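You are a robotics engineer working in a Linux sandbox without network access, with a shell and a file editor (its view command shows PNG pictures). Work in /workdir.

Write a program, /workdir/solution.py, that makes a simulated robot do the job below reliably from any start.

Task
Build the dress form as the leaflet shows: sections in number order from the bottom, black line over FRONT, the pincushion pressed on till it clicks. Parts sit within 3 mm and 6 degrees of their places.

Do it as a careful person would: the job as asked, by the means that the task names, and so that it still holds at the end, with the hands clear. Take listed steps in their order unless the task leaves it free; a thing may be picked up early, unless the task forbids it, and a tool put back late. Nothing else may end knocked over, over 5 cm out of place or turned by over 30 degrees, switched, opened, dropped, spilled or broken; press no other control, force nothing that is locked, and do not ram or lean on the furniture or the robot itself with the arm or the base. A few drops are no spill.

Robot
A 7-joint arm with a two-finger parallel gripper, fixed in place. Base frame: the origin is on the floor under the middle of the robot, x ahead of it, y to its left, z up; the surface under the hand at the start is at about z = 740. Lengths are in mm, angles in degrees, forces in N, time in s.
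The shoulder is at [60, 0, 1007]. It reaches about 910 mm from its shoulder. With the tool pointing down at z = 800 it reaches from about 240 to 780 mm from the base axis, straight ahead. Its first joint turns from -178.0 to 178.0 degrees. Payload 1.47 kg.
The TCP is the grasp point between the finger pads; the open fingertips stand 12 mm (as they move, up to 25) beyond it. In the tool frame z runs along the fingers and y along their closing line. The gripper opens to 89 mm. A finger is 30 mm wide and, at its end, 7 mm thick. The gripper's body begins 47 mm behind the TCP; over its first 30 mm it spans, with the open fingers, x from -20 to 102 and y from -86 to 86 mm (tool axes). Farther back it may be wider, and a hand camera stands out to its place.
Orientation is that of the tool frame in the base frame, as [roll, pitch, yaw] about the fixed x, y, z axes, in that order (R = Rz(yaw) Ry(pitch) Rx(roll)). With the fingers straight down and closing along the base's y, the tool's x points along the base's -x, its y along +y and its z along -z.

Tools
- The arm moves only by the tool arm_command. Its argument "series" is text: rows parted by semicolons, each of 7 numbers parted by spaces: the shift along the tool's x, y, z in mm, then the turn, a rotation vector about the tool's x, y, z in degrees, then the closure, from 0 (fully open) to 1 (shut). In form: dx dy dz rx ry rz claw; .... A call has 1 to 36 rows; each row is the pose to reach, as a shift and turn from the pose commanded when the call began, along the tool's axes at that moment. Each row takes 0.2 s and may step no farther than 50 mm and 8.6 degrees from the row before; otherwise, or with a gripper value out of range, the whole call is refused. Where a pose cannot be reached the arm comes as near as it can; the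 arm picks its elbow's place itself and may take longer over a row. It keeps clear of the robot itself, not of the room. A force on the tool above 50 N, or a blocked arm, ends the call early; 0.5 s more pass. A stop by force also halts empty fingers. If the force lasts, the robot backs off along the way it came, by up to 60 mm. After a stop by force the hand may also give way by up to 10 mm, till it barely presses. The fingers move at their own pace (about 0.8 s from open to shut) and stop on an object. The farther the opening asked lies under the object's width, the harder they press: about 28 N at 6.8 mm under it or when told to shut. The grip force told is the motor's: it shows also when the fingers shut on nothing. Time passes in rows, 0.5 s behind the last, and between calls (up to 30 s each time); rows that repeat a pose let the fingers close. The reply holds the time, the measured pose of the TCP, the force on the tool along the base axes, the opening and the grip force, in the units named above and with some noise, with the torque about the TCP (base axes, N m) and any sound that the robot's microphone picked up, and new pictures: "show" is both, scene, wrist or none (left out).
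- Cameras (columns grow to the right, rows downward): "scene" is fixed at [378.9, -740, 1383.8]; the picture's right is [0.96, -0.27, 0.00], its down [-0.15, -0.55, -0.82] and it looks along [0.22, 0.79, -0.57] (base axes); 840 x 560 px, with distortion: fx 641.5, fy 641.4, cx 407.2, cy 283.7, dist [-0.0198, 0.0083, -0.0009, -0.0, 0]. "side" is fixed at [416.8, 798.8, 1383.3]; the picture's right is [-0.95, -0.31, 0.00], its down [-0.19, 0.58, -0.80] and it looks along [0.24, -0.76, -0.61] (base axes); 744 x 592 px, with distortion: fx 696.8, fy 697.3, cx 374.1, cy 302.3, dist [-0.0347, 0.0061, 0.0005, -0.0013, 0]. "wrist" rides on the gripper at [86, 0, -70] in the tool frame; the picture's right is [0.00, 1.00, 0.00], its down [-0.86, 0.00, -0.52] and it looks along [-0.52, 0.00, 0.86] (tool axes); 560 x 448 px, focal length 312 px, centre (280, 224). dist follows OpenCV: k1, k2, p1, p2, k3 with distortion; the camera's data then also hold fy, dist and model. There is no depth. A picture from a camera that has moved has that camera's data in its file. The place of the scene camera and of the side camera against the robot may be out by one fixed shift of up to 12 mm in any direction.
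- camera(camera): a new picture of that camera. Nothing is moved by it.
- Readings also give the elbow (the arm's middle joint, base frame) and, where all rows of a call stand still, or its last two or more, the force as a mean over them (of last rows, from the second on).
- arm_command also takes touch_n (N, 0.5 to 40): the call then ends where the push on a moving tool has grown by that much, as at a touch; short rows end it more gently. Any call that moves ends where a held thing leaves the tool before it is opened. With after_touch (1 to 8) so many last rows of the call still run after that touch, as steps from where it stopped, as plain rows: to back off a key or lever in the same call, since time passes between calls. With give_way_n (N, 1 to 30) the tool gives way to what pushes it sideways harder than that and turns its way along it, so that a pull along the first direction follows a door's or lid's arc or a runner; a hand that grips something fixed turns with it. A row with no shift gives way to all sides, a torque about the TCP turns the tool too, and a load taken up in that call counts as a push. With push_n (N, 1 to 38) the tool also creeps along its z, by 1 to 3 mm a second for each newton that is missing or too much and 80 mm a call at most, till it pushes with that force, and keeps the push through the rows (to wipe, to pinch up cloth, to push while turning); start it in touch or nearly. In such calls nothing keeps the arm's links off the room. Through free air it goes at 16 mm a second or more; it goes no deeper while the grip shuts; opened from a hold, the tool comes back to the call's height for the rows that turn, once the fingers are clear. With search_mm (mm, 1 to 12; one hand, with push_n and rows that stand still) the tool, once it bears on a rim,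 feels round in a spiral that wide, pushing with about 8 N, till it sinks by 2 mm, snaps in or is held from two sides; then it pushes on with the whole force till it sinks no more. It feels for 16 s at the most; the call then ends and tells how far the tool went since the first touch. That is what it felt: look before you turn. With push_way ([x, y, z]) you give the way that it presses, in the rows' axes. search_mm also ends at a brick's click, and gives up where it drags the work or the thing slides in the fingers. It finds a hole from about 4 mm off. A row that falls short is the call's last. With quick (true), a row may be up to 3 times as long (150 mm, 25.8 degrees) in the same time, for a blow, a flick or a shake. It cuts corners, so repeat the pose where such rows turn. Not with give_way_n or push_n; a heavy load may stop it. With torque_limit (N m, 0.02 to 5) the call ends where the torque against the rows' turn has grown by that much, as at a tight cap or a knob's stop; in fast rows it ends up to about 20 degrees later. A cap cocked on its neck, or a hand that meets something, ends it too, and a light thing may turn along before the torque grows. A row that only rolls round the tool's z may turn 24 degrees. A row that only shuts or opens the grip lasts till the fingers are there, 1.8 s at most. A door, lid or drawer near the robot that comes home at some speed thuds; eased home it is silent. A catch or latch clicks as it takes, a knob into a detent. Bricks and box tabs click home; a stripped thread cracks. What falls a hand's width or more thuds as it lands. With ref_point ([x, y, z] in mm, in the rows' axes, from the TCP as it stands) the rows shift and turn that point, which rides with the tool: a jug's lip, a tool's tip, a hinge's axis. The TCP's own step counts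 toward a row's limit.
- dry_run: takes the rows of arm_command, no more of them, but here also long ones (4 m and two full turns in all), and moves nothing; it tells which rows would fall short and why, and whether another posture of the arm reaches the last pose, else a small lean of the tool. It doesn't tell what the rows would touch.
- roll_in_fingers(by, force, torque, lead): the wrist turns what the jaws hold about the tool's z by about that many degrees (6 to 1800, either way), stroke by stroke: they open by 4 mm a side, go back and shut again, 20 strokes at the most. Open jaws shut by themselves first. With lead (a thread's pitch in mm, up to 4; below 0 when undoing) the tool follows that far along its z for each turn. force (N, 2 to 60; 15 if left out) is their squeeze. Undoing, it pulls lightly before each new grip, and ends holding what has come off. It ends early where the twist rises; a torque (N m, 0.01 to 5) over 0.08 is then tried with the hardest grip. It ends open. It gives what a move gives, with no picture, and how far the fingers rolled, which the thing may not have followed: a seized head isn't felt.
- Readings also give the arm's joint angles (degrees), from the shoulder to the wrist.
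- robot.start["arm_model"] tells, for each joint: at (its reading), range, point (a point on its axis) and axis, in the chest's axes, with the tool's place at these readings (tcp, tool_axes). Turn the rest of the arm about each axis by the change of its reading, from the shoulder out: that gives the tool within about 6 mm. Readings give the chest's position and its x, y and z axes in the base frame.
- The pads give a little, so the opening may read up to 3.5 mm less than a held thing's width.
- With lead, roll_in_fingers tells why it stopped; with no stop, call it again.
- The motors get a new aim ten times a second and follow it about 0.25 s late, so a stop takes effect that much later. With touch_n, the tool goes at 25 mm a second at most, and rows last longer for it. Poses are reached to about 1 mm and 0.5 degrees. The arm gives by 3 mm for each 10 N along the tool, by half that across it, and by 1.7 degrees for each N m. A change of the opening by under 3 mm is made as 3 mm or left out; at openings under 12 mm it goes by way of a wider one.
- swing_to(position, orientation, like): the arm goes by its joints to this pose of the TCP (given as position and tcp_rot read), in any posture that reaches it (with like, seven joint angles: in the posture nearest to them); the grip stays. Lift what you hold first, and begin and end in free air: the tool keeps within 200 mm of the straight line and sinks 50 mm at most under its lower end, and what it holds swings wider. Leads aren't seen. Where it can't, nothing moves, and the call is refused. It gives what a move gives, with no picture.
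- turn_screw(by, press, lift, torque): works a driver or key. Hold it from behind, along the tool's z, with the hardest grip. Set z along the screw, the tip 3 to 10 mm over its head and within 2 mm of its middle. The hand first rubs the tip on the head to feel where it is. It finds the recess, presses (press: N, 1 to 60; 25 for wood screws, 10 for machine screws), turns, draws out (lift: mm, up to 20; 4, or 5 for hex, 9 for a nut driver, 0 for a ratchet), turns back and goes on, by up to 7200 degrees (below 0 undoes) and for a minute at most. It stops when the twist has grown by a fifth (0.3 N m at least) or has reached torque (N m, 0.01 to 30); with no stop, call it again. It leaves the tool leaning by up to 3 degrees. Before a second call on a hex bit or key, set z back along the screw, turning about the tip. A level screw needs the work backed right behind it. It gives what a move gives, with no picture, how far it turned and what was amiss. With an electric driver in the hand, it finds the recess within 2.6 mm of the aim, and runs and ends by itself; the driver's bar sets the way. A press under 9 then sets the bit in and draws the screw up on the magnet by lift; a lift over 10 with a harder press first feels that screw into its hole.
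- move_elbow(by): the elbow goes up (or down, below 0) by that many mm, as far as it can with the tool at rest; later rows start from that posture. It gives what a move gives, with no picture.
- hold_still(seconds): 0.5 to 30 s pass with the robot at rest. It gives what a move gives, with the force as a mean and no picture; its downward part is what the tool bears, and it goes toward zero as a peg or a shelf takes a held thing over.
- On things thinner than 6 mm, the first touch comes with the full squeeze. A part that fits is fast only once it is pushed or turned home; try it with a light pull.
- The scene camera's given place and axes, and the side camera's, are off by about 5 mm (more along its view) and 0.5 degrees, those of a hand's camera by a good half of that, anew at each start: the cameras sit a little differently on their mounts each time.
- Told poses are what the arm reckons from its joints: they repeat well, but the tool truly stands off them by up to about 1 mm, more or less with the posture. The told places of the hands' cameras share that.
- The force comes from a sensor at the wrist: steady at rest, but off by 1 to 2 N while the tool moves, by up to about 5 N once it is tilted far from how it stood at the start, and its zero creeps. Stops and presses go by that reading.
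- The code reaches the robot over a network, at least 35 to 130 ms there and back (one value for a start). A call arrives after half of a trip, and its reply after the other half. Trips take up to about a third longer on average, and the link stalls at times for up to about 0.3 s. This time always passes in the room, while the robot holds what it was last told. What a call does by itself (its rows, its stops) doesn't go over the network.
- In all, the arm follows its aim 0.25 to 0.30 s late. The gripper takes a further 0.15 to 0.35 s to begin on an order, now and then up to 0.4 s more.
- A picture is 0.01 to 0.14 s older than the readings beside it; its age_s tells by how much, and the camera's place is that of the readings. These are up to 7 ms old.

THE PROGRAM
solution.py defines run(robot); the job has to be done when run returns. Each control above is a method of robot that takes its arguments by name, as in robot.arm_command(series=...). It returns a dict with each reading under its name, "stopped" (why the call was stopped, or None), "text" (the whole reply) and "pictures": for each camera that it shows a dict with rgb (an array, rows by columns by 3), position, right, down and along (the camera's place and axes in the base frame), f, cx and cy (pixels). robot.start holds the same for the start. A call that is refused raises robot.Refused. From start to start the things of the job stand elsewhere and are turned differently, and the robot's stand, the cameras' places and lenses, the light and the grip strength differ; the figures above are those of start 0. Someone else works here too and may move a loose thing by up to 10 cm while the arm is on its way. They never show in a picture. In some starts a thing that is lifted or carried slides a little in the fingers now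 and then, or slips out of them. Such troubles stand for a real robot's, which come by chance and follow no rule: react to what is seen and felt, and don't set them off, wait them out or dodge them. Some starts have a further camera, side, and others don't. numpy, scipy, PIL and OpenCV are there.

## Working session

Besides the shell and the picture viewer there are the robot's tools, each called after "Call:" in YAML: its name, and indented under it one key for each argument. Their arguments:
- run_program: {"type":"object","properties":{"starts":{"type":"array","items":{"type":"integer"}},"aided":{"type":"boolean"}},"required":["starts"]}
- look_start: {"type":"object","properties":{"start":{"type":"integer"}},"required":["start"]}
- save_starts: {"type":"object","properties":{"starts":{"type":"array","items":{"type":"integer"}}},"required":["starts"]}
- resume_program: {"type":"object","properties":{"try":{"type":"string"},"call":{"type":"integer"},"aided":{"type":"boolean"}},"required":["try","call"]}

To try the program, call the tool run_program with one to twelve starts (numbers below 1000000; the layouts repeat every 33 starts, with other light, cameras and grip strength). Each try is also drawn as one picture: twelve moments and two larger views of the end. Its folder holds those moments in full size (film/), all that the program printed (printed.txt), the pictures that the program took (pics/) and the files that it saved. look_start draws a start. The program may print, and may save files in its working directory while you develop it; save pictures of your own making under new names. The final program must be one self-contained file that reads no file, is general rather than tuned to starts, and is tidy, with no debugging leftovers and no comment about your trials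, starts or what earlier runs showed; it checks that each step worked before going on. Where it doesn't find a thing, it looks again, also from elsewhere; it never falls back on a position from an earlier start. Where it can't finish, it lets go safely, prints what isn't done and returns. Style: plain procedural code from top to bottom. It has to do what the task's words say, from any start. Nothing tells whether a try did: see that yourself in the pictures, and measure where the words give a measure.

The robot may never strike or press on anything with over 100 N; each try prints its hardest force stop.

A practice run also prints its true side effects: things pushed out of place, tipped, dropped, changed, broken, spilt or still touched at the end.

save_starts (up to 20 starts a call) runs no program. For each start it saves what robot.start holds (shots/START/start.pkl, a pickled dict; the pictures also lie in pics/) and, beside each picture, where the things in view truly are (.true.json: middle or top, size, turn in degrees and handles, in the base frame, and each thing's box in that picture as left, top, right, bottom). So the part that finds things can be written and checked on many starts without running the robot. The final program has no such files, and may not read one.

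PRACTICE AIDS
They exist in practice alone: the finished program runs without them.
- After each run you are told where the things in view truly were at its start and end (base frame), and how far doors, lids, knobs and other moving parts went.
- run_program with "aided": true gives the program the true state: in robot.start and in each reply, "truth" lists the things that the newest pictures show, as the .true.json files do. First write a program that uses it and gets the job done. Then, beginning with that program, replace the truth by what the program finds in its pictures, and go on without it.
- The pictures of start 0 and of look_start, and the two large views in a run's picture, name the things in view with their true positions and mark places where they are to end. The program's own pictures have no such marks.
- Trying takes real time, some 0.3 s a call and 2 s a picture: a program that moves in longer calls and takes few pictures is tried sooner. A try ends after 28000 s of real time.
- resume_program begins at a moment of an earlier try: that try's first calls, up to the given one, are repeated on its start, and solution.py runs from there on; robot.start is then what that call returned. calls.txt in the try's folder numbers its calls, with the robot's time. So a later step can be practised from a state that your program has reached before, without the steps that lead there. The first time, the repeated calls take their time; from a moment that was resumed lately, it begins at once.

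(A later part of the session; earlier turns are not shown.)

```bash
cd /workdir; cat src/c_find.py src/d_arm.py
```

```text
# ---------------------------------------------------------------- finding the parts

def over_table(points):
    return (points[..., 0] > 240) & (points[..., 0] < 960) & (points[..., 1] > -560) & (points[..., 1] < 490)


def colours(world, view):
    """Each pixel's colour against the table's: logarithms of red over green, green over blue, and brightness."""
    if 'colours' not in view:
        mix = np.array([[1, -1, 0], [0, 1, -1], [1 / 3, 1 / 3, 1 / 3]], np.float32)
        logs = np.log(cv2.GaussianBlur(view['rgb'], (0, 0), 0.8) + 4) @ mix.T
        pixels = np.mgrid[8:logs.shape[1]:16, 8:logs.shape[0]:16].reshape(2, -1).T
        points = on_plane(view, pixels, world['table'])
        bare = over_table(points) & unhidden(view, points, things(world))
        values = sample(logs, pixels[bare] if bare.sum() > 20 else pixels)
        warmth = values[:, 0] + values[:, 1]
        view['colours'] = logs - np.median(values[warmth <= np.percentile(warmth, 70)], 0)
    return view['colours']


def colour_mask(world, view, colour):
    """The pixels of one of the parts' colours, with enclosed spots such as digits and tenons filled in."""
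    if colour not in view:
        red, yellow, light = np.moveaxis(colours(world, view), 2, 0)
        warmth, balance = red + yellow, yellow - red
        mask = {'wood': (warmth > 0.24) & (balance > 0.03),
                'brown': (red > 0.11) & (red < 0.9) & (balance < -0.07),
                'red': (red > 0.8) | ((warmth > 0.8) & (light < 0.2)),
                'black': (red > 0.035) & (warmth < 0.36) & (balance > -0.1) & (light < -0.9 + 3.5 * warmth)}[colour]
        mask = cv2.morphologyEx(mask.astype(np.uint8), cv2.MORPH_CLOSE, np.ones((3, 3), np.uint8))
        borders, family = cv2.findContours(mask, cv2.RETR_CCOMP, cv2.CHAIN_APPROX_SIMPLE)
        for i, border in enumerate(borders):
            parent = family[0, i, 3]
            if parent >= 0 and cv2.contourArea(border) < 0.4 * cv2.contourArea(borders[parent]):
                cv2.fillPoly(mask, [border], 1)
        view[colour] = mask > 0
    return view[colour]


def paint(canvas, view, placed, corner=0, scale=1.0):
    for model, T in placed:
        for cloud in model['clouds']:
            pixels = np.clip((project(view, carry(T, cloud)) - corner) * scale, -3000, 3000)
            cv2.fillConvexPoly(canvas, cv2.convexHull(np.round(pixels * 8).astype(np.int32)), 1, shift=3)
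    return canvas


def covered(view, placed, grow=0):
    mask = paint(np.zeros(view['rgb'].shape[:2], np.uint8), view, placed)
    return cv2.dilate(mask, np.ones((2 * grow + 1, 2 * grow + 1), np.uint8)) > 0


def tenon_match(world, view, name, T, others):
    """How well the tenon's colour suits the section (0 to 1); a middling value where it does not show."""
    points = carry(T, np.r_[oblong(23, 6.5, 2), oval(17, 14, 10.5, count=16)])
    if unit(view['camera'][:3, 3] - points[0]) @ T[:3, 2] < 0.35 or not unhidden(view, points, others).all():
        return 0.85
    values = sample(colours(world, view), project(view, points))
    colour = np.median(values[:4], 0) - np.median(values[4:], 0)
    strength = np.clip(TENON_COLOURS @ colour / np.square(TENON_COLOURS).sum(1), 0.6, 1.4)
    distance = np.linalg.norm((colour - strength[:, None] * TENON_COLOURS) * [1, 1, 0.6], axis=1)
    return np.exp(-((distance[SECTIONS.index(name)] - distance.min()) / 0.3) ** 2)


def judge(world, view, name, T):
    """How well a picture bears out a part's pose by edges and colours (0 to 1), and the share of it that shows."""
    model, others = MODELS[name], things(world, name)
    edges, share = support(view, model, T, others)
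    if share < 0.3:
        return 0.0, 0.0
    free = ~covered(view, others + [(view['fingers'], view['tool'])], 1)
    inside = covered(view, [(model, T)])
    rim = covered(view, [(model, T)], 5) & ~covered(view, [(model, T)], 3)
    mask = colour_mask(world, view, model['colour'])
    fill = ((mask & inside & free).sum() + 1) / ((inside & free).sum() + 1)
    spill = (mask & rim & free).sum() / ((rim & free).sum() + 1)
    tenon = tenon_match(world, view, name, T, others) if name in SECTIONS else 1.0
    return edges * min(1.0, fill / 0.8) * (1 - 0.5 * spill) * tenon, share


def verdict(world, views, name, T):
    scores, shares = np.array([judge(world, view, name, T) for view in views]).T
    return (scores * shares ** 2).sum() / max((shares ** 2).sum(), 1e-6)


def resting_turns(name, any_way):
    """Turns that a part may lie in, upright or any way up."""
    period = MODELS[name]['period']
    tilts = [frame()]
    for tilt in range(30, 181, 30) if any_way else ():
        count = max(1, round(period / 40 * np.sin(np.radians(tilt))))
        tilts += [frame(turn=[0, tilt, 0]) @ frame(turn=k * period / count * UP) for k in range(count)]
    return [frame(turn=yaw * UP) @ tilt for i, tilt in enumerate(tilts) for yaw in range(0, 360 if i else period or 1, 15)]


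def guesses(world, view, name, seed, evidence, any_way):
    """The poses near a seed pixel whose silhouettes cover the evidence best."""
    model = MODELS[name]
    distance = np.linalg.norm(on_plane(view, seed, world['table'] + model['middle'][2]) - view['camera'][:3, 3])
    scale = min(1.0, 24 * distance / (model['radius'] * view['focal']))
    half = int(1.5 * scale * model['radius'] * view['focal'] / distance) + 3
    slack = half // 3
    warp = np.c_[scale * np.eye(2), half + slack - scale * seed]
    window = cv2.warpAffine(evidence, warp, (2 * (half + slack),) * 2)
    found = []
    for turn in resting_turns(name, any_way):
        T = turn @ frame(-model['middle'])
        height = world['table'] - carry(T, model['corners'])[:, 2].min()
        shape = paint(np.zeros((2 * half,) * 2, np.uint8), view, [(model, frame(on_plane(view, seed, height)) @ T)],
                      seed - half / scale, scale)
        pattern = 2 * shape.astype(np.float32) - cv2.dilate(shape, np.ones((3, 3), np.uint8))
        _, score, _, at = cv2.minMaxLoc(cv2.matchTemplate(window, pattern, cv2.TM_CCORR))
        place = on_plane(view, seed + (np.array(at) - slack) / scale, height)
        found.append((score / scale ** 2, name, frame(place) @ T))
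    return sorted(found, key=lambda guess: -guess[0])[:30 if any_way else 1 if name in SECTIONS else 3]


def settled(world, name, T):
    """A pose with the top end up or toward the robot where both ends are alike, and level where it lies flat."""
    if name in ('post', 'ring') and T[:3, 2] @ (UP - 0.5 * heading(bearing(T[:3, 3]))) < 0:
        T = T @ turned(np.eye(4), [180, 0, 0], MODELS[name]['middle'])
    return levelled(T, world['table']) if tilt_of(T) < 5 and abs(T[2, 3] - world['table']) < 4 else T


def discover(world, view, any_way=False):
    """Tries the parts whose places are not known on every unexplained patch of their colour."""
    for colour in ('wood', 'red', 'black', 'brown'):
        tried = np.zeros(view['rgb'].shape[:2], np.uint8)
        for _ in range(16):
            names = [name for name in ORDER if name not in world['poses'] and MODELS[name]['colour'] == colour]
            if not names:
                break
            free = ~covered(view, things(world) + [(view['fingers'], view['tool'])], 2)
            mask = colour_mask(world, view, colour) & free
            depth = cv2.distanceTransform(np.pad(mask, 1).astype(np.uint8), cv2.DIST_L2, 3)[1:-1, 1:-1]
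            depth = cv2.GaussianBlur(depth, (0, 0), 2) * (1 - tried)
            if depth.max() < (12 if colour == 'black' else 3.5):
                break
            seed = np.array(np.unravel_index(depth.argmax(), depth.shape)[::-1], float)
            cv2.circle(tried, tuple(seed.astype(int)), int(2 * depth.max()), 1, -1)
            if not over_table(on_plane(view, seed, world['table'])):
                continue
            evidence = (2 * mask.astype(np.float32) - 1) * free
            found = [guess for name in names for guess in guesses(world, view, name, seed, evidence, any_way)]
            if not any_way:
                found += [(cover, name, turned(T, 180 * UP, carry(T, MODELS[name]['middle'])))
                          for cover, name, T in found if MODELS[name]['period'] == 360]
            best = (0.5, None, None)
            for cover, name, T in found:
                if cover < 0.8 * max(guess[0] for guess in found) or outline(view, MODELS[name], T, things(world))[2] < 0.75:
                    continue
                T = fit([view], alone(name), T, things(world), LOOSE if any_way else ROUGHLY_ON_TABLE, (4, 3, 2, 2))
                score = judge(world, view, name, T)[0]
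                if score > best[0]:
                    best = (score, name, T)
            if best[1]:
                world['poses'][best[1]] = best[2]


def find_leaflet(world, views):
    """Searches for the pale sheet's border, which has paper just inside it and none just outside."""
    lean = frame(turn=[0, -60, 0])
    border = [(0, y, 1, 0) for y in np.linspace(-200, 200, 14)]
    border += [(x, side * 210, 0, -side) for x in np.linspace(15, 150, 7) for side in (-1, 1)]
    border = np.array(border)
    probes = np.array([carry(lean, np.c_[border[:, :2] + way * border[:, 2:], np.zeros(len(border))]) for way in (7, -7)])
    places = np.mgrid[680:960:5, -280:281:7, 0:1].reshape(3, -1).T + world['table'] * UP
    best = (0, None)
    for yaw in (-6, -3, 0, 3, 6):
        score = np.zeros(len(places))
        for view in views:
            red, yellow, light = np.moveaxis(colours(world, view), 2, 0)
            paper = np.clip((red + yellow) / 0.15, 0, 1) * (red + yellow < 0.45) + np.clip(light / 0.3, -0.5, 1)
            pixels = project(view, places[:, None, None] + carry(frame(turn=yaw * UP), probes))
            seen = in_picture(view, pixels).all(1)
            pixels = pixels.astype(int) * seen[:, None, :, None]
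            values = paper[pixels[..., 1], pixels[..., 0]]
            score += (values[:, 0] - values[:, 1]).sum(1)
        if score.max() > best[0]:
            best = (score.max(), frame(places[score.argmax()], yaw * UP))
    if best[0] > 12:
        world['poses']['leaflet'] = fit(views, alone('leaflet'), best[1], [], (5, 5, 0.1, 0.1, 0.1, 2))
        world['wall'] = world['poses']['leaflet'][0, 3] + 175


# ---------------------------------------------------------------- the arm and the room it needs

JOINT_LOW = np.array([-170, -100, -170, 32, -165, -80, -167])
JOINT_HIGH = np.array([170, 110, 170, 157, 165, 165, 167])


def arm_chain(start):
    model, chest = start['arm_model'], np.eye(4)
    chest[:3, :3], chest[:3, 3] = np.array(start['chest axes']).T, start['chest position']
    tool = frame(model['tcp'], Rotation.from_matrix(np.array(model['tool_axes']).T).as_rotvec(degrees=True))
    return dict(at=np.array(model['at']), points=carry(chest, model['point']),
                axes=unit(np.array(model['axis']) @ chest[:3, :3].T), tool=chest @ tool)


def forward(arm, joints):
    """Tool poses, and a point and the axis of each joint, for rows of joint angles."""
    T = np.tile(np.eye(4), (len(joints), 1, 1))
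    points, axes = [], []
    for i, (point, axis) in enumerate(zip(arm['points'], arm['axes'])):
        points.append(T[:, :3, :3] @ point + T[:, :3, 3])
        axes.append(T[:, :3, :3] @ axis)
        link = np.tile(np.eye(4), (len(joints), 1, 1))
        link[:, :3, :3] = Rotation.from_rotvec(np.outer(joints[:, i] - arm['at'][i], axis), degrees=True).as_matrix()
        link[:, :3, 3] = point - link[:, :3, :3] @ point
        T = T @ link
    return T @ arm['tool'], np.stack(points, 1), np.stack(axes, 1)


def postures(arm, goals):
    """Joint angles with the elbow up for each tool pose, and which of them keep well within the joints' ranges."""
    goals = np.reshape(goals, (-1, 4, 4))
    joints = np.tile([0.0, 20, 0, 100, 0, 60, 0], (len(goals), 1))
    joints[:, 0] = bearing(goals[:, :3, 3] - 220 * goals[:, :3, 2] - arm['points'][0])
    joints[:, 6] = joints[:, 0] - bearing(goals[:, :3, 1]) - 90
    moving = [0, 1, 3, 4, 5, 6]
    for _ in range(16):
        tools, points, axes = forward(arm, joints)
        turn = Rotation.from_matrix(goals[:, :3, :3] @ tools[:, :3, :3].transpose(0, 2, 1)).as_rotvec()
        error = np.c_[goals[:, :3, 3] - tools[:, :3, 3], 200 * turn]
        rates = np.concatenate([np.cross(axes, tools[:, None, :3, 3] - points), 200 * axes], 2)[:, moving]
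        step = np.degrees(np.linalg.solve(rates @ rates.transpose(0, 2, 1) + 25 * np.eye(6), rates @ error[..., None]))[..., 0]
        joints[:, moving] += step * np.minimum(1, 20 / (np.abs(step).max(1, keepdims=True) + 1e-9))
    joints = wrap(joints)
    return joints, (np.linalg.norm(error, axis=1) < 0.5) & np.all((joints > JOINT_LOW) & (joints < JOINT_HIGH), 1)


def reachable(world, ways):
    """Of some short runs of tool poses, those that the arm can follow smoothly: their numbers and joint angles."""
    joints, fine = postures(world['arm'], ways)
    joints, fine = joints.reshape(len(ways), -1, 7), fine.reshape(len(ways), -1).all(1)
    return [(i, joints[i]) for i in np.flatnonzero(fine & (np.ptp(joints, axis=1).max(1) < 45))]


def hand_balls(opening, load=None):
    """Balls (x, y, z, radius in the tool frame) that enclose the hand, the camera and what the hand holds."""
    tip, inner = finger_reach(opening), opening / 2
    balls = []
    for side in (-1, 1):
        balls += [(x, side * (inner + 3.5), tip - z, 4) for x in (-12, -4, 4, 12) for z in (4, 14, 26, 38)]
        balls += [(x, side * (inner + 9), tip - z, 8) for x in (-6, 6) for z in (24, 36)]
        balls += [(x, side * (inner + 12 + k * (56 - inner) / 2), (tip - 48) * (1 - k / 2) - 36 * k, 16)
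                  for x in (-8, 8) for k in range(3)]
    balls += [(0, y, z, 28) for y in (-58, -30, 0, 30, 58) for z in (-73, -100)]
    balls += [(x, y, z, 26) for x in (50, 84) for y in (-30, 0, 30) for z in (-70, -92)]
    balls += [(0, 0, z, 58) for z in (-125, -160, -200, -240)]
    if load:
        name, offset = load
        balls += [(*corner, 1) for corner in carry(offset, MODELS[name]['corners'][::2 if name in SECTIONS else 1])]
    return np.array(balls, float)


def room(world, joints, balls, obstacles, floor):
    """For rows of joint angles, the least gap from the arm and the hand's balls to anything that they might touch:
    the obstacles, a floor, the wall, and whatever stands to the left and right of the work area."""
    tools, points, axes = forward(world['arm'], joints)
    hand = np.einsum('nij,kj->nki', tools[:, :3, :3], balls[:, :3]) + tools[:, None, :3, 3]
    forearm = points[:, 5:6] - np.arange(0, 360, 40)[:, None] * axes[:, 4:5]
    centres = np.concatenate([hand, forearm, points[:, 3:4]], 1)
    radii = np.r_[balls[:, 3], 85, 80, [70] * 7, 90]
    gap = (centres[..., 2] - radii).min(1) - floor
    aside, height = np.abs(centres[..., 1] + 35) + radii - 500, centres[..., 2] - radii - world['table']
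    next_door = np.maximum(-aside, height - np.interp(aside, [0, 60, 120], [45, 60, 200]))
    gap = np.minimum(gap, np.minimum(next_door, world['wall'] - centres[..., 0] - radii).min(1))
    for model, T in obstacles:
        local = carry(inverse(T), centres)
        distance = np.linalg.norm(local - model['middle'], axis=2) - model['radius'] - radii
        near = distance < 40
        distance[near] = (local[near] @ DIRECTIONS.T - model['extent']).max(1) - np.broadcast_to(radii, near.shape)[near]
        gap = np.minimum(gap, distance.min(1))
    return gap


def pointing(position, yaw, lean=0, toward=0):
    """A tool pose with the fingers down, the camera on the side of yaw, and the fingers leaning toward a bearing."""
    return frame(position, lean * heading(toward - 90)) @ frame(turn=yaw * UP) @ frame(turn=[180, 0, 0])


def travel_height(world):
    """The level that all of the hand and its load stay above on their way: over every loose part."""
    return world['table'] + (72 if world['built'] < 2 else 42)


def route(world, goal):
    """Postures that lead to a tool pose, straight in the joints from each to the next, with a load kept low."""
    ends, nodes = (world['tool'], goal), []
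    for end in ends:
        outward = bearing(end[:3, 3] - world['arm']['points'][0])
        shifts = [0 * UP, -300 * heading(outward)] + [170 * heading(outward + 45 * k) for k in range(8)]
        for z in {T[2, 3] for T in ends} | {world['table'] + height for height in (140, 240, 340, 430)}:
            nodes += [frame(shift + (z - end[2, 3]) * UP) @ end for shift in shifts]
    joints, fine = postures(world['arm'], [goal] + nodes)
    if not fine[0]:
        raise RuntimeError('a pose is out of reach')
    joints = np.r_[[world['joints']], joints[fine]]
    balls, floor = hand_balls(world['opening'], world['load']), travel_height(world)
    obstacles = things(world, *world['load'][:1])
    gaps = room(world, joints, balls, obstacles, floor)
    usable = (gaps > 25) | (np.arange(len(gaps)) < 2)
    joints, gaps = joints[usable], gaps[usable]
    places = forward(world['arm'], joints)[0][:, :3, 3]
    heights = (places[:, 2] + places[:, None, 2]) / 2 - floor
    cost = 60 + np.abs(joints - joints[:, None]).max(2)
    cost += np.linalg.norm(places - places[:, None], axis=2) * (1 + heights.clip(0) / (60 if world['load'] else 600))
    passed = set()
    for _ in range(400):
        came_from = dijkstra(cost, indices=0, return_predecessors=True)[1]
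        path = [1]
        while came_from[path[0]] >= 0:
            path.insert(0, came_from[path[0]])
        if path[0] != 0:
            break
        for a, b in zip(path, path[1:]):
            if (a, b) not in passed:
                between = np.linspace(joints[a], joints[b], 4 + int(np.abs(joints[a] - joints[b]).max() / 1.5))
                if room(world, between, balls, obstacles, floor).min() < min(18, gaps[a] - 2, gaps[b] - 2):
                    cost[a, b] = cost[b, a] = 0
                    break
                passed.add((a, b))
        else:
            return joints[path]
    raise RuntimeError('there is no clear way for the arm')


# ---------------------------------------------------------------- moving

def take_reading(world, reply):
    """Notes where the arm is, and notices when a held part is gone."""
    world['reply'], world['opening'] = reply, reply['gripper_width']
    world['joints'] = np.array(reply['joint angles'], float)
    world['tool'] = frame(reply['position'], Rotation.from_euler('xyz', reply['tcp_rot'], degrees=True).as_rotvec(degrees=True))
    world['clicked'] |= any(sound in reply.get('text', '').partition('heard:')[2] for sound in ('snap', 'click'))
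    if world['load']:
        name, offset = world['load']
        world['poses'][name] = world['tool'] @ offset
        if world['opening'] < world['aim'] + 2:
            world['load'], world['doubt'] = (), True
            forget(world, name)
            raise RuntimeError(f'the {name} slipped out of the fingers')


def command(world, shifts, **options):
    """Runs rows of shift and turn in the tool's axes, with the fingers at their aim."""
    claw = np.clip(1 - world['aim'] / 88.8, 0, 1)
    series = '; '.join(' '.join(f'{value:.3f}' for value in (*row, claw)) for row in shifts)
    take_reading(world, world['robot'].arm_command(series=series, **options))
    return world['reply'].get('stopped')


def set_fingers(world, opening):
    world['aim'] = min(opening, 88.8)
    command(world, np.zeros((3, 6)))


def slide(world, goal, step=12.0, **options):
    """Moves the tool straight to a pose; tells whether it got there without a stop."""
    while True:
        way = inverse(world['tool']) @ goal
        whole = np.r_[way[:3, 3], turn_of(way)]
        rows = int(max(np.linalg.norm(whole[:3]) / step, np.linalg.norm(whole[3:]) / 4)) + 1
        if command(world, np.outer(np.arange(1, min(rows, 36) + 1) / rows, whole), **options):
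            return False
        left = np.linalg.norm(world['tool'][:3, 3] - goal[:3, 3])
        if rows <= 36 or left > np.linalg.norm(whole[:3]) - 10 * step:
            return left < 4


def settle(world, goal, tolerance=0.3):
    """Moves to a pose and takes up the joints' slack until the readings agree with it."""
    for _ in range(6):
        if not slide(world, goal):
            raise RuntimeError('the arm fell short of a pose')
        way = inverse(world['tool']) @ goal
        if np.linalg.norm(way[:3, 3]) < tolerance and np.linalg.norm(turn_of(way)) < tolerance:
            break


def travel(world, goal):
    path = route(world, goal)
    for start, end in zip(path, path[1:]):
        for joints in np.linspace(start, end, 2 + int(np.abs(end - start)[:6].max() / 35))[1:]:
            T = forward(world['arm'], joints[None])[0][0]
            angles = Rotation.from_matrix(T[:3, :3]).as_euler('xyz', degrees=True)
            take_reading(world, world['robot'].swing_to(position=T[:3, 3].tolist(), orientation=angles.tolist(),
                                                        like=joints.tolist()))
            if world['reply']['stopped'] or np.linalg.norm(world['tool'][:3, 3] - T[:3, 3]) > 10:
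                raise RuntimeError('the arm was stopped on its way')


def rise(world, height=0):
    """Lifts the hand straight up, by at least that much, until it is over the loose parts."""
    balls = hand_balls(world['opening'], world['load'])
    lowest = (carry(world['tool'], balls[:, :3])[:, 2] - balls[:, 3]).min()
    lift = max(height, travel_height(world) + 8 - lowest)
    if lift > 2:
        slide(world, frame(lift * UP) @ world['tool'])


def look(world):
    command(world, np.zeros((1, 6)), show='wrist')
    return make_view(world, world['reply']['pictures']['wrist'], world['tool'], world['opening'])
```

```bash
cd /workdir; cat src/e_look.py src/f_hand.py
```

```text
# ---------------------------------------------------------------- looking

def forget(world, name):
    world['last_seen'] = world['poses'].pop(name)[:3, 3]


def loose_parts(world):
    return [name for name in ORDER[world['built']:] if name in world['poses'] and name not in world['load'][:1]]


def missing_parts(world):
    return [name for name in ORDER if name not in world['poses']]


def feasible(world, goals, gap=22):
    """Which tool poses the arm can travel to."""
    joints, fine = postures(world['arm'], goals)
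    balls = hand_balls(world['opening'], world['load'])
    return fine & (room(world, joints, balls, things(world, *world['load'][:1]), travel_height(world)) > gap)


def look_at(world, point, sides, slants=(50, 38, 25), distances=(220, 290)):
    """A picture of a point from the first of these bearings and slants that gives a clear sight, or None."""
    eye, goals = world['eye'], []
    for side in sides:
        for slant in slants:
            for distance in distances:
                T = pointing([0, 0, 0], side, slant - 23, side + 180)
                goals.append(frame(point - carry(T, eye + distance * np.array([-0.39, 0, 0.92]))) @ T)
    blocking = [(model, T) for model, T in things(world, *world['load'][:1])
                if np.linalg.norm(carry(T, model['middle']) - point) > model['radius'] + 10]
    for goal in np.array(goals)[feasible(world, goals)]:
        if not any(behind(carry(inverse(T), [point]), carry(inverse(T) @ goal, eye),
                          np.c_[DIRECTIONS, -model['extent'] - 8])[0] for model, T in blocking):
            travel(world, goal)
            return look(world)
    return None


def review(world, view):
    """Forgets loose parts that are plainly no longer where they were, and looks for the missing ones."""
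    for name in loose_parts(world):
        T = world['poses'][name]
        sight = view['camera'][:3, 3] - T[:3, 3]
        if unit(sight)[2] > 0.5 and np.linalg.norm(sight) < 480:
            score, share = judge(world, view, name, T)
            if share > 0.7 and score < 0.4:
                T = fit([view], alone(name), T, things(world, name), ON_TABLE)
                better = judge(world, view, name, T)[0]
                if better > 0.5:
                    world['poses'][name] = T
                elif max(score, better) < 0.22:
                    print(f'The {name} is not where it was.')
                    forget(world, name)
    discover(world, view, len(missing_parts(world)) < 5 and world['calibrated'])


def survey_poses(world):
    rows = ((430, 245, 12, (32, 0, -32)), (550, 260, 25, (-36, -12, 12, 36)), (620, 280, 35, (27, 9, -9, -27)))
    return [pointing(world['arm']['points'][0] * [1, 1, 0] + reach * heading(way) + (world['table'] + height) * UP,
                     way, lean, way) for reach, height, lean, ways in rows for way in ways]


def face_the_label(world, views):
    """Turns the foot's pose so that its front is the side with the pale label."""
    T, brightness = world['poses']['foot'], []
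    for side in (-1, 1):
        points = carry(T, np.r_[oblong(12.4, 16, 5, y=side * 27.6), oblong(12.4, 6, 5, y=side * 27.6)])
        block = [(MODELS['foot'], T @ frame(-UP))]
        values = [sample(colours(world, view), project(view, points[unhidden(view, points, block)])) for view in views]
        brightness.append(np.median(np.concatenate(values).sum(1)))
    if brightness[1] > brightness[0]:
        world['poses']['foot'] = T @ frame(turn=180 * UP)


def find_foot(world):
    """Measures the foot from all round and finds its front; gives the pictures."""
    if 'foot' not in world['poses']:
        search(world, ['foot'])
    if 'foot' not in world['poses']:
        raise RuntimeError('the foot is not to be found')
    views, place = [], carry(world['poses']['foot'], MODELS['foot']['middle'])
    for side, slant in ((-130, 23), (-45, 42), (0, 0), (45, 42), (130, 23)):
        view = look_at(world, place, [bearing(place) + side], [slant], (230, 280))
        views += [view] if view else []
    T = fit(views, alone('foot'), world['poses']['foot'], things(world, 'foot'), ROUGHLY_ON_TABLE)
    if len(views) < 2 or min(verdict(world, half, 'foot', T) for half in (views[:2], views[-2:])) < 0.25:
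        forget(world, 'foot')
        raise RuntimeError('the foot has been moved')
    world['poses']['foot'] = levelled(fit(views, alone('foot'), T, things(world, 'foot'), ON_TABLE), world['table'])
    face_the_label(world, views)
    world['built'] = 1
    return views


def survey(world):
    """Looks over the whole table, finds the leaflet and the parts, and calibrates the camera on them."""
    views = []
    for goal in survey_poses(world):
        travel(world, goal)
        views.append(look(world))
    find_leaflet(world, views[-4:])
    if 'leaflet' not in world['poses']:
        find_leaflet(world, views)
    for view in views:
        discover(world, view)
    views += find_foot(world)
    calibrate(world, views)
    world['calibrated'] = True
    for name in loose_parts(world):
        if verdict(world, views, name, world['poses'][name]) < 0.35:
            forget(world, name)


def search(world, names):
    """Looks for missing parts: round the place where one was last seen, then all over the table, from two sides."""
    near = np.append(world['last_seen'][:2], world['table'])
    places = [near] + [np.array([x, y, world['table']]) for x in (380, 560, 740) for y in (-400, -200, 0, 200, 380)]
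    places.sort(key=lambda place: np.linalg.norm(place - near))
    for sides in ((0, 60, -60, 120, -120), (90, -90, 140, -140, 40)):
        for place in places:
            if all(name in world['poses'] for name in names):
                return
            view = look_at(world, place, bearing(place) + np.array(sides), (10, -8, 25), (330, 400))
            if view:
                review(world, view)


def line_darkness(world, views, name, T):
    """Round a part's wall: how much darker each column is than its neighbours, and how well it was seen."""
    wall = MODELS[name]['wall']
    wall = np.stack([(np.roll(wall, 1, 1) + wall) / 2, wall], 2).reshape(len(wall), -1, 3)
    normals = unit(np.cross(np.roll(wall, -1, 1)[1:] - np.roll(wall, 1, 1)[1:], wall[1:] - wall[:-1])) @ T[:3, :3].T
    points = carry(T, np.concatenate([wall[:-1] * (1 - share) + wall[1:] * share for share in (0.35, 0.5, 0.65)]))
    darkness, seen = 0, 0
    for view in views:
        sight = view['camera'][:3, 3] - points
        weight = ((unit(sight) * np.tile(normals, (3, 1, 1))).sum(2) - 0.2).clip(0)
        weight *= (view['focal'] / np.linalg.norm(sight, axis=2)) ** 2 / len(points)
        weight *= unhidden(view, points.reshape(-1, 3), things(world, name)).reshape(weight.shape)
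        weight = np.min([np.roll(weight, k, 1) for k in (-4, 0, 4)], 0)
        light = np.log(sample(view['tone'], project(view, points))[..., 0].clip(0) + 6)
        darkness += (weight * (np.minimum(np.roll(light, 4, 1), np.roll(light, -4, 1)) - light)).sum(0)
        seen += weight.sum(0)
    return darkness / (seen + 0.05), seen


def find_front(world, views, name):
    """Turns a part's pose to where its black line is; tells whether the pictures leave no doubt about that."""
    T = world['poses'][name]
    darkness, seen = line_darkness(world, views, name, T)
    if name == 'neck':
        sure, turn = darkness.max() > 0.3, darkness.argmax() * 360 / len(seen) + 90
    else:
        back, front = [(darkness[k - 2:k + 3].max() - 0.3).clip(None, 0.3) * seen[k] for k in (32, 96)]
        sure, turn = abs(front - back) > 0.08, 180 * (back > front)
    if sure:
        T = T @ turned(np.eye(4), turn * UP, MODELS[name]['middle'])
        world['poses'][name] = fit(views, alone(name), T, things(world, name), ON_TABLE, (3, 2, 2))
    return sure


def refit(world, views, name):
    """Measures a loose part anew; raises if the newest picture does not show it there."""
    review(world, views[-1])
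    if name not in world['poses']:
        raise RuntimeError(f'the {name} has been moved')
    T = world['poses'][name]
    views = [view for view in views[:-1] if judge(world, view, name, T)[0] > 0.3] + views[-1:]
    free = fit(views, alone(name), T, things(world, name), LOOSE)
    T = settled(world, name, free)
    world['poses'][name] = T if T is free else levelled(fit(views, alone(name), T, things(world, name), ON_TABLE), world['table'])
    return views


def inspect(world, name):
    """Looks at a part from its sides; gives the pictures and whether its front is certain."""
    lined = MODELS[name]['period'] == 360
    front, views = bearing(-world['poses'][name][:3, 1]), []
    for side in (0, 180, 90, -90):
        T = world['poses'][name]
        view = look_at(world, carry(T, MODELS[name]['middle']), front + side + np.array([0, 25, -25]))
        if view:
            views = refit(world, views + [view], name)
            if tilt_of(world['poses'][name]) > 25:
                if len(views) > 1:
                    break
            elif not lined or find_front(world, views, name):
                return views, True
    return views, not lined


# ---------------------------------------------------------------- picking up and putting down

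def grip_axes(name):
    """The directions in which the pads can close on a part, how far off the middle they then touch it, and a cost."""
    corners, found = MODELS[name]['corners'], []
    for angle in range(0, 180, 15):
        span, along = corners @ heading(angle), corners @ heading(angle + 90)
        skew = (along[span > span.max() - 0.3].mean() - along[span < span.min() + 0.3].mean()) / 2
        is_round = name in ('ring', 'pincushion')
        firm = angle == 90 or is_round or name == 'neck' or (angle == 0 and name == 'post')
        found.append((heading(angle), skew * heading(angle + 90) * (angle % 90 > 0 and not is_round), 0 if firm else 25))
    return found if name in ('post', 'neck') else found + [(UP, 0 * UP, 25)]


def grasps(name, T, leans):
    """Ways to take a part between the pads: the tool's pose, the part's width there, and a cost."""
    found, shifts = [], np.array([0, 4, -4, 8, -8, 11, -11])
    corners = carry(T, MODELS[name]['corners'])
    middle = carry(T, UP * {'post': 48, 'ring': 6.5, 'pincushion': 14}.get(name, MODELS[name]['wall'][..., 2].max() / 2))
    for axis, skew, cost in grip_axes(name):
        slope, across = T[2, :3] @ axis, heading(bearing(T[:3, :3] @ axis))
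        width = np.ptp(corners @ across)
        if abs(slope) > 0.55 or width > 78.5:
            continue
        centre = middle + across * ((corners @ across).max() - width / 2 - middle @ across)
        askew = T[:3, :3] @ skew + 0.3 * width * slope * UP
        for y in (across, -across):
            for lean in leans:
                z = frame(turn=lean * y)[:3, :3] @ -UP
                x = np.cross(y, z)
                spare = centre[2] - corners[:, 2].min() - 2 - 15 * abs(x[2]) - shifts * x[2]
                depths = np.minimum(spare / -z[2], 16)
                holds = np.minimum(depths - abs(askew @ z), 15 - np.abs(shifts) - abs(askew @ x))
                holds = np.minimum(holds, 6) - 0.05 * np.abs(shifts)
                k = holds.argmax()
                if holds[k] > 1:
                    tool = np.eye(4)
                    tool[:3] = np.c_[x, y, z, centre - shifts[k] * x + (depths[k] - finger_reach(width)) * z]
                    found.append((tool, width, cost + abs(lean) + 3 * np.linalg.norm(askew) - 3 * holds[k]))
    return found


def above(world, tool, opening):
    """The pose straight over another, with the hand and its load clear of the loose parts."""
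    balls = hand_balls(opening, world['load'])
    lowest = (carry(tool, balls[:, :3])[:, 2] - balls[:, 3]).min()
    return frame(max(45, travel_height(world) + 8 - lowest) * UP) @ tool


def posture_cost(joints):
    return (70 - joints[:, 3]).clip(0) + 2 * (20 - joints[:, 5]).clip(0, 20) + (np.abs(joints[:, 6]) - 110).clip(0) / 5


def clear_grasps(world, name, candidates, margin=0):
    """Those grasps that the arm can reach and has room for, best first, each with the opening to come down with."""
    found, obstacles = [], things(world, name)
    if candidates:
        goals = [(tool, above(world, tool, width + 16)) for tool, width, _ in candidates]
        for i, joints in reachable(world, goals):
            tool, width, cost = candidates[i]
            way = np.linspace(*joints, 4)
            if room(world, way, hand_balls(0)[-4:], obstacles, world['table']).min() < max(margin, 6):
                continue
            for extra in (16, 9):
                opening = min(88.8, width + extra)
                gap = room(world, way, hand_balls(opening), obstacles, world['table']).min()
                if gap > 1.5:
                    cost += posture_cost(way).max() + 2 * max(0, 5 - gap) + 16 - extra
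                    found.append(dict(tool=tool, width=width, opening=opening, cost=cost))
                    break
    return sorted(found, key=lambda grasp: grasp['cost'])


def pick(world, name, grasp, views):
    """Takes a part after a last look from just above it, and lifts it."""
    before, middle = world['poses'][name], MODELS[name]['middle']
    set_fingers(world, grasp['opening'])
    travel(world, above(world, grasp['tool'], grasp['opening']))
    refit(world, views + [look(world)], name)
    shift = carry(world['poses'][name], middle) - carry(before, middle)
    turn = turn_of(world['poses'][name] @ inverse(before))[2] * (MODELS[name]['period'] > 0 or tilt_of(before) > 25)
    if np.linalg.norm(shift) > 8 or abs(turn) > 12:
        raise RuntimeError(f'the {name} lies otherwise than planned for')
    shift[2] = max(shift[2], 0)
    tool = frame(shift) @ turned(grasp['tool'], turn * UP, carry(before, middle))
    if not clear_grasps(world, name, [(tool, grasp['width'], 0)]):
        raise RuntimeError(f'there is no room beside the {name}')
    settle(world, above(world, tool, grasp['opening']), 0.6)
    if not slide(world, frame(3 * UP) @ tool, 5, touch_n=6):
        forget(world, name)
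        raise RuntimeError(f'the fingers met something on their way down to the {name}')
    settle(world, tool, 0.5)
    set_fingers(world, grasp['width'] - 12)
    if not -9 < world['opening'] - grasp['width'] < 6:
        set_fingers(world, grasp['opening'])
        forget(world, name)
        raise RuntimeError(f'the fingers did not close on the {name} as they should')
    offset = inverse(world['tool']) @ world['poses'][name]
    span = carry(offset, MODELS[name]['corners'])[:, 1]
    world['load'] = (name, frame([0, -(span.min() + span.max()) / 2, 0]) @ offset)
    set_fingers(world, world['opening'] - 9)
    rise(world, 45)


def measure_load(world, view):
    """Measures how the held part sits in the fingers; gives how far that differs from what was believed."""
    name, offset = world['load']
    model, tool = MODELS[name], view['tool']
    middle = carry(offset, model['middle'])
    nearest = offset[:3, np.abs(offset[1, :3]).argmax()]
    squared = np.degrees(np.cross(nearest, [0, np.sign(nearest[1]), 0]))
    near = [(0, 0, 0, 0), (4, 0, 0, 0), (-4, 0, 0, 0), (0, 4, 0, 0), (0, 0, 8, 0), (0, 0, -8, 0)]
    near += [(0, 0, pitch, share) for pitch in (0, 8, -8) for share in (0.5, 1) if np.linalg.norm(squared) > 5]
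    far = [(x, z, pitch, 1) for x in (-10, 0, 10) for z in (0, 8) for pitch in (-30, -15, 0, 15, 30)]
    best = (0, None)
    for starts in (near, far):
        for x, z, pitch, share in starts:
            T = tool @ frame([x, 0, z]) @ turned(offset, share * squared + [0, pitch, 0], middle)
            T = fit([view], alone(name), T, [], IN_HAND, (8, 5, 3, 2, 2), tool[:3, :3])
            score = support(view, model, T, [])[0] * (1.0 if x or z or pitch or share else 1.05)
            best = max(best, (score, T), key=lambda pair: pair[0])
        if best[0] > 0.5:
            break
    log('load', name, best[0], *([] if best[1] is None else [carry(inverse(tool) @ best[1], model['middle']) - middle, turn_of(inverse(tool) @ best[1] @ inverse(offset))]))
    if best[0] < 0.25:
        raise RuntimeError(f'the {name} cannot be made out in the fingers')
    world['load'], world['poses'][name] = (name, inverse(tool) @ best[1]), best[1]
    return np.linalg.norm(carry(best[1], model['corners']) - carry(tool @ offset, model['corners']), axis=1).max()


def release(world):
    """Opens the fingers a little and draws the hand back off the part."""
    world['load'] = ()
    set_fingers(world, world['opening'] + 13)
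    slide(world, world['tool'] @ frame(-55 * UP), 8)
    rise(world)


def free_places(world, name):
    """Bare spots of the table well within reach and off the line to the form, the nearest to the part first."""
    shoulder, foot = world['arm']['points'][0], world['poses']['foot'][:3, 3]
    places = np.mgrid[320:700:20, -420:421:20, 0:1].reshape(3, -1).T + world['table'] * UP
    reach, ahead = np.linalg.norm((places - shoulder)[:, :2], axis=1), unit((foot - shoulder) * [1, 1, 0])
    good = (reach > 340) & (reach < 640) & (np.abs(np.cross(ahead, places - foot)[:, 2]) > 175)
    gap = np.min([np.linalg.norm((places - carry(T, model['middle']))[:, :2], axis=1) - model['radius']
                  for model, T in things(world, name, 'leaflet')], 0) - MODELS[name]['radius']
    good &= gap > 25
    cost = np.linalg.norm(places - world['poses'][name][:3, 3], axis=1) + 6 * (60 - gap).clip(0)
    return places[good][np.argsort(cost[good])]


def leanings(world, balls):
    """Poses in which the held part touches a floor at the origin and the hand does not, the most upright first."""
    name, offset = world['load']
    model, found = MODELS[name], []
    turns = [frame(turn=[roll, 0, 0]) @ frame(turn=[0, lean, 0]) @ frame(turn=[180, 0, 0]) @ offset
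             for lean in range(-52, 89, 2) for roll in (0, -6, 6, -12, 12, -20, 20)]
    for T in [np.eye(4)] + sorted(turns, key=tilt_of):
        T = frame(-carry(T, model['middle']) * [1, 1, 0] - carry(T, model['corners'])[:, 2].min() * UP) @ T
        gaps = carry(T @ inverse(offset), balls[:, :3])[:, 2] - balls[:, 3]
        if gaps.min() > 0.5 and gaps[-4:].min() > 8 and (not found or tilt_of(T) > 1.04 * tilt_of(found[-1]) + 2):
            found.append(T)
    return found


def resting_pose(world, spin):
    """A pose on a bare spot for the held part, as nearly upright as the hand can bring it down there."""
    name, offset = world['load']
    places, obstacles = free_places(world, name), things(world, name)
    balls = hand_balls(min(88.8, world['opening'] + 13))
    facing = bearing(world['tool'][:3, 1]) - bearing(world['tool'][:3, 3]) + spin
    for leaning in leanings(world, balls):
        leaning = frame(turn=(facing - bearing((leaning @ inverse(offset))[:3, 1])) * UP) @ leaning
        for first in range(0, len(places), 40):
            rests = [frame(place, (bearing(place) + turn) * UP) @ leaning for place in places[first:first + 40:2]
                     for turn in (0, 30, -30, 60, -60, 90, -90, 120, -120, 150, -150, 180)]
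            tools = [rest @ inverse(offset) for rest in rests]
            for i, way in reachable(world, [(tool, tool @ frame(-55 * UP), frame(75 * UP) @ tool) for tool in tools]):
                future = dict(world, load=(), poses=dict(world['poses'], **{name: rests[i]}))
                clear = room(world, way, balls, obstacles, world['table'] - 12).min() > 12
                if clear and (tilt_of(leaning) > 1 or ready_in_time(future, name)):
                    return rests[i]
    raise RuntimeError(f'there is no place to set the {name} down')


def put_down(world, spin=0):
    """Sets the held part down on a bare spot; one that cannot be brought upright is stood on its rim to tip over."""
    name = world['load'][0]
    measure_load(world, look(world))
    rest = resting_pose(world, spin)
    log('rest', name, rest[:3, 3], tilt_of(rest), 180 - tilt_of(rest @ inverse(world['load'][1])))
    planned = rest @ inverse(world['load'][1])
    travel(world, above(world, planned, world['opening']))
    view = look(world)
    review(world, view)
    if measure_load(world, view) > 4:
        raise RuntimeError(f'the {name} has shifted in the fingers')
    tool = rest @ inverse(world['load'][1])
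    if slide(world, frame(8 * UP) @ tool, 5, touch_n=6):
        slide(world, frame(-5 * UP) @ tool, 1.5, touch_n=3)
    if world['tool'][2, 3] > tool[2, 3] + 5:
        raise RuntimeError(f'something is in the way under the {name}')
    world['poses'][name] = settled(world, name, world['poses'][name])
    release(world)
    if tilt_of(rest) > 1:
        forget(world, name)
    else:
        refit(world, [look(world)], name)


def let_go(world):
    """Lowers the held part, however it sits in the fingers, until it touches; on a bare spot if there is a way."""
    name = world['load'][0]
    goals = np.array([pointing(place + 170 * UP, bearing(place)) for place in free_places(world, name)[:60:3]])
    try:
        for goal in goals[feasible(world, goals)][:1] if len(goals) else ():
            travel(world, goal)
    except (RuntimeError, world['robot'].Refused) as trouble:
        print('Trouble:', trouble)
    if world['load']:
        slide(world, frame((world['table'] + 28 - world['tool'][2, 3]) * UP) @ world['tool'], 4, touch_n=3)
        release(world)
        forget(world, name)
```

```bash
cd /workdir; cat src/g_job.py
```

```text
# ---------------------------------------------------------------- building the form

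def place_in_form(world, name):
    return world['poses']['foot'] @ frame(sum(MODELS[below]['rise'] for below in ORDER[:ORDER.index(name) + 1]) * UP)


def hover_pose(name, tool):
    """From here the hand camera sees both the held part and the top of the form."""
    return frame((MODELS[name]['lead'] + 42) * UP - 55 * unit(tool[:3, 0] * [1, 1, 0])) @ tool


def mating_turns(world, name, offset):
    """The turns about the form's axis that suit the part and that the arm can make, with their costs."""
    turns = np.arange(0, 360, MODELS[name]['period'] or 30)
    tools = [place_in_form(world, name) @ frame(turn=turn * UP) @ inverse(offset) for turn in turns]
    ways = reachable(world, [(tool, hover_pose(name, tool)) for tool in tools])
    return sorted((posture_cost(joints).max(), turns[i]) for i, joints in ways)


def direct_grasp(world, name, margin=0):
    """The best upright grasp with which a part can go straight onto the form, or None."""
    T, best = world['poses'][name], None
    candidates = [grasp for grasp in grasps(name, T, [0]) if grasp[2] < 5] if tilt_of(T) < 12 else []
    for grasp in clear_grasps(world, name, candidates, margin)[:4]:
        for cost, _ in mating_turns(world, name, inverse(grasp['tool']) @ T)[:1]:
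            if best is None or grasp['cost'] + cost < best['cost']:
                best = dict(grasp, cost=grasp['cost'] + cost)
    return best


def ready_in_time(world, name):
    """Whether a part can be taken from where it lies once everything before it has been built up."""
    earlier = {below: place_in_form(world, below) for below in ORDER[1:ORDER.index(name)]}
    future = dict(world, poses=dict(world['poses'], **earlier), built=ORDER.index(name))
    return direct_grasp(future, name, 20) is not None


def follow_form(world, views):
    """Fits the form as a whole and takes its new pose where it has moved; gives its top part's pose, if seen."""
    names, foot = ORDER[:world['built']], world['poses']['foot']
    pieces = [(MODELS[name], inverse(foot) @ world['poses'][name]) for name in names]
    others = things(world, *names)
    moved = levelled(fit(views, pieces, foot, others, ON_TABLE, (8, 5, 3, 2)), world['table'])
    top = fit(views, alone(names[-1]), moved @ pieces[-1][1], others, ON_FORM, (2, 2, 2))
    score, change = support(views[-1], MODELS[names[-1]], top, others)[0], inverse(foot) @ moved
    log('form', names[-1], score, change[:2, 3], turn_of(change)[2], (inverse(foot) @ top)[:2, 3], turn_of(inverse(foot) @ top)[2])
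    if score < 0.35:
        return None
    if len(names) < 4 or np.linalg.norm(change[:3, 3]) > 1.5 or np.linalg.norm(turn_of(change)) > 2.5:
        for name, (_, offset) in zip(names, pieces):
            world['poses'][name] = moved @ offset
    return top


def seat_pose(world, name, top, turn):
    """Where a part goes: on the top part's axis, at a heading between that part's and the foot's."""
    period = MODELS[ORDER[ORDER.index(name) - 1]]['period']
    yaw = bearing(world['poses']['foot'][:3, 0])
    twist = wrap(bearing(top[:3, 0]) - yaw, period) / 2 if period else 0
    return frame(carry(top, MODELS[name]['rise'] * UP), (yaw + twist + turn) * UP)


def feel_in(world, tool, slack):
    """Lowers the tool to a pose, yielding sideways where the part catches on a chamfer; tells whether it got there."""
    free = np.array(world['reply']['force'])
    for _ in range(3):
        slide(world, frame((tool[2, 3] - 3 - world['tool'][2, 3]) * UP) @ world['tool'], 1.2, touch_n=4)
        level = world['tool'][2, 3]
        log('mate', level - tool[2, 3], (inverse(tool) @ world['tool'])[:2, 3], np.array(world['reply']['force']) - free)
        for _ in range(8):
            if world['tool'][2, 3] < max(tool[2, 3] + slack, level - 2.5):
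                break
            force = world['reply']['force'] - free
            step = np.append(np.clip(0.4 * force[:2], -0.5, 0.5), np.clip(0.3 * (force[2] - 11), -1.5, 1))
            command(world, [(*step @ world['tool'][:3, :3], 0, 0, 0)] * 3)
            log('feel', world['tool'][2, 3] - tool[2, 3], (inverse(tool) @ world['tool'])[:2, 3], np.array(world['reply']['force']) - free, world['reply']['moment'])
        else:
            return False
        if world['tool'][2, 3] < tool[2, 3] + slack:
            return True
    return False


def fit_on(world):
    """Lowers the held part onto the form and lines it up; where it sticks, lifts it, measures again and retries."""
    name = world['load'][0]
    lead = MODELS[name]['lead']
    measure_load(world, look(world))
    for nudge in ((0, 0), (0, 0), (1.2, 0), (-1.2, 0), (0, 1.2), (0, -1.2)):
        turns = mating_turns(world, name, world['load'][1])
        if not turns or tilt_of(world['load'][1]) < 160:
            break
        turn = turns[0][1]
        ideal = place_in_form(world, name) @ frame(turn=turn * UP)
        travel(world, hover_pose(name, ideal @ inverse(world['load'][1])))
        view = look(world)
        measure_load(world, view)
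        top = follow_form(world, [view])
        if top is None:
            world['doubt'] = True
            raise RuntimeError('the form is not as it was')
        seat = seat_pose(world, name, top, turn)
        slide(world, frame((lead + 14) * UP) @ seat @ inverse(world['load'][1]))
        offset = world['load'][1]
        if measure_load(world, look(world)) < 1.2:
            world['load'] = (name, offset)
        tool = seat @ frame([*nudge, 0]) @ inverse(world['load'][1])
        settle(world, frame((lead + 3) * UP) @ tool)
        if feel_in(world, tool, 5.5 if name == 'pincushion' else 2.5):
            if name not in ('post', 'plate', 'ring', 'pincushion'):
                seat = place_in_form(world, name)
                tool = seat @ inverse(world['load'][1])
                settle(world, frame((world['tool'][2, 3] - tool[2, 3]) * UP) @ tool)
                log('lined', (inverse(tool) @ world['tool'])[:3, 3], world['reply']['force'])
            return seat
        slide(world, frame((lead + 42) * UP) @ tool)
    raise RuntimeError(f'the {name} would not go on')


def check_seated(world, name, seat):
    """Looks whether a part that was let go sits in its place."""
    world['poses'][name] = seat
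    slide(world, frame(-45 * unit(world['tool'][:3, 0] * [1, 1, 0])) @ world['tool'])
    view = look(world)
    others = things(world, name)
    T = fit([view], alone(name), seat, others, LOOSE)
    score, change = support(view, MODELS[name], T, others)[0], inverse(seat) @ T
    log('seated', name, score, change[:3, 3], turn_of(change))
    if score < 0.25:
        forget(world, name)
        world['doubt'] = True
        raise RuntimeError(f'the {name} did not stay on the form')
    if np.linalg.norm(change[:2, 3]) > 2.5 or change[2, 3] > 3.5 or tilt_of(change) > (12 if name == 'ring' else 7):
        world['poses'][name] = T
        raise RuntimeError(f'the {name} is not seated')
    world['poses'][name] = levelled(fit([view], alone(name), seat, others, ON_FORM, (2, 2)), seat[2, 3])
    world['built'] += 1


def look_on_top(world, views):
    """Looks whether the part that is due next has come to lie on the form, in its place or askew."""
    name = ORDER[world['built']]
    seat = place_in_form(world, name)
    raised = dict(world, table=seat[2, 3] + 3, poses=dict(world['poses']))
    for view in views:
        colours(world, view)
        discover(raised, view, True)
    starts = [frame(lift * UP) @ seat for lift in (0, MODELS[name]['lead'])] + [raised['poses'].get(name, seat)]
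    found = [fit(views, alone(name), T, things(world), LOOSE) for T in starts]
    scores = [min(judge(world, view, name, T)[0] for view in views) for T in found]
    log('ontop', name, scores, name in raised['poses'])
    if max(scores) > 0.3:
        world['poses'][name] = found[np.argmax(scores)]


def check_form(world):
    """Looks at the form from its sides, and counts as built only what is seen in its place."""
    views, place = [], world['poses'][ORDER[world['built'] - 1]][:3, 3] + 20 * UP
    for side in (70, -70):
        view = look_at(world, place, bearing(place) + side * np.array([1, 1.4, 0.6, 1.8]), (55, 42), (240, 320))
        views += [view] if view else []
    if not views:
        raise RuntimeError('the form cannot be seen from anywhere')
    follow_form(world, views)
    if world['built'] < len(ORDER) and ORDER[world['built']] not in world['poses']:
        look_on_top(world, views)
    while world['built']:
        name = ORDER[world['built'] - 1]
        score = verdict(world, views, name, fit(views, alone(name), world['poses'][name], things(world, name), ON_FORM))
        log('check', name, score)
        if score > 0.22:
            break
        print(f'The {name} is no longer in its place.')
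        forget(world, name)
        world['built'] -= 1
    world['doubt'] = False


def press_home(world):
    """Presses on the pincushion with the shut fingertips, a little harder each time, until it clicks."""
    top = carry(world['poses']['pincushion'], UP * MODELS['pincushion']['corners'][:, 2].max())
    set_fingers(world, 0)
    tool = pointing(top + finger_reach(0) * UP, bearing(world['tool'][:3, 0]))
    travel(world, frame(40 * UP) @ tool)
    settle(world, frame(8 * UP) @ tool)
    rest = world['reply']['force'][2]
    slide(world, frame(-3 * UP) @ tool, 1.2, touch_n=3)
    for _ in range(40):
        clicked = world['clicked']
        way = inverse(world['tool']) @ tool
        command(world, [(*np.clip(way[:2, 3] / 2, -0.5, 0.5), 1.5, 0, 0, 0)] * 2)
        log('press', (inverse(tool) @ world['tool'])[:3, 3], turn_of(inverse(tool) @ world['tool']), world['reply']['force'])
        if clicked or world['reply']['force'][2] - rest > 46 or world['tool'][2, 3] < tool[2, 3] - 6:
            break
    while world['reply']['force'][2] - rest > 4:
        way = inverse(world['tool']) @ tool
        command(world, [(*np.clip(way[:2, 3] / 2, -0.5, 0.5), -3, 0, 0, 0)] * 2)
        log('unpress', (inverse(tool) @ world['tool'])[:3, 3], world['reply']['force'])
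    rise(world, 50)
    if not world['clicked']:
        world['doubt'] = True
        raise RuntimeError('the pincushion has not clicked')
    world['done'] = True


def moving_grasps(world, name):
    """Grasps at any lean, those first with which the part can be set down most nearly upright."""
    T, candidates = world['poses'][name], []
    for tool, width, cost in grasps(name, T, range(-64, 65, 8)):
        up = T[:3, 2] @ tool[:3, :3]
        greatest_lean = np.interp(unit(up[:2])[0], [-1, 0, 1], [36, 22, 60])
        candidates.append((tool, width, cost + 4 * max(0, np.degrees(np.arccos(-up[2].clip(-1, 1))) - greatest_lean)))
    return clear_grasps(world, name, candidates)


def in_the_way(world, name):
    """The nearest loose part that can be taken, where the loose parts round about are what hinders a grasp."""
    place = world['poses'][name][:3, 3]
    near = sorted((np.linalg.norm(world['poses'][other][:3, 3] - place), other) for other in loose_parts(world))
    rest = dict(world['poses'])
    for count, (_, other) in enumerate(near[1:5]):
        del rest[other]
        if moving_grasps(dict(world, poses=rest), name):
            return next((other for _, other in near[count + 1:0:-1] if moving_grasps(world, other)), None)
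    return None


def move_aside(world, name, spin=0):
    """Takes a part in any way that has room and sets it down where it is easy to get at."""
    views, _ = inspect(world, name)
    found = moving_grasps(world, name)
    if not found:
        other = in_the_way(world, name)
        if other:
            return move_aside(world, other)
        world['put off'].add((name, world['built']))
        raise RuntimeError(f'the {name} cannot be taken where it lies')
    log('grasp', name, tilt_of(world['poses'][name]), world['poses'][name][:3, 3], found[0]['tool'][:3, 2], found[0]['tool'][2, 0], found[0]['width'], found[0]['cost'])
    pick(world, name, found[0], views)
    put_down(world, spin)


def add_part(world, name):
    """Puts the next part on the form, or else lays it where it can be seen and taken better."""
    if name not in world['poses']:
        raise RuntimeError(f'the {name} is not to be found')
    views, sure = inspect(world, name)
    grasp = direct_grasp(world, name)
    if not (sure and grasp):
        return move_aside(world, name, 0 if sure else 180)
    pick(world, name, grasp, views)
    world['clicked'] = False
    seat = fit_on(world)
    release(world)
    check_seated(world, name, seat)


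def next_step(world, failures):
    """Does whatever is most pressing. Parts that the growing form would block are moved while it is still low."""
    rise(world)
    if world['load']:
        return put_down(world) if failures < 3 else let_go(world)
    if not world['calibrated']:
        return survey(world)
    if not world['built']:
        return find_foot(world)
    if world['doubt']:
        return check_form(world)
    if world['built'] == len(ORDER):
        return press_home(world)
    search(world, missing_parts(world))
    for name in loose_parts(world):
        if (name, world['built']) not in world['put off'] and not ready_in_time(world, name):
            log('aside', name)
            return move_aside(world, name)
    return add_part(world, ORDER[world['built']])


def begin(robot):
    """What the program knows of the world, as it stands at the start."""
    world = {'robot': robot, 'arm': arm_chain(robot.start), 'mount': np.eye(4), 'table': 740.0, 'wall': 920.0,
             'poses': {}, 'built': 0, 'load': (), 'aim': 88.8, 'put off': set(),
             'calibrated': False, 'doubt': False, 'clicked': False, 'done': False}
    take_reading(world, robot.start)
    world['eye'] = carry(inverse(world['tool']), robot.start['pictures']['wrist']['position'])
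    world['last_seen'] = world['tool'][:3, 3]
    return world


def run(robot):
    world, failures = begin(robot), 0
    for _ in range(120):
        try:
            next_step(world, failures)
            failures = 0
        except (RuntimeError, robot.Refused) as trouble:
            print('Trouble:', trouble)
            failures += 1
        if world['done'] or failures > 7:
            break
    try:
        if world['load']:
            let_go(world)
        rise(world, 40)
    except (RuntimeError, robot.Refused) as trouble:
        print('Trouble:', trouble)
    if world['done']:
        print('The dress form is built, and the pincushion has clicked home.')
    else:
        print('Not done:', ', '.join(ORDER[world['built']:]) or 'pressing the pincushion home')
```

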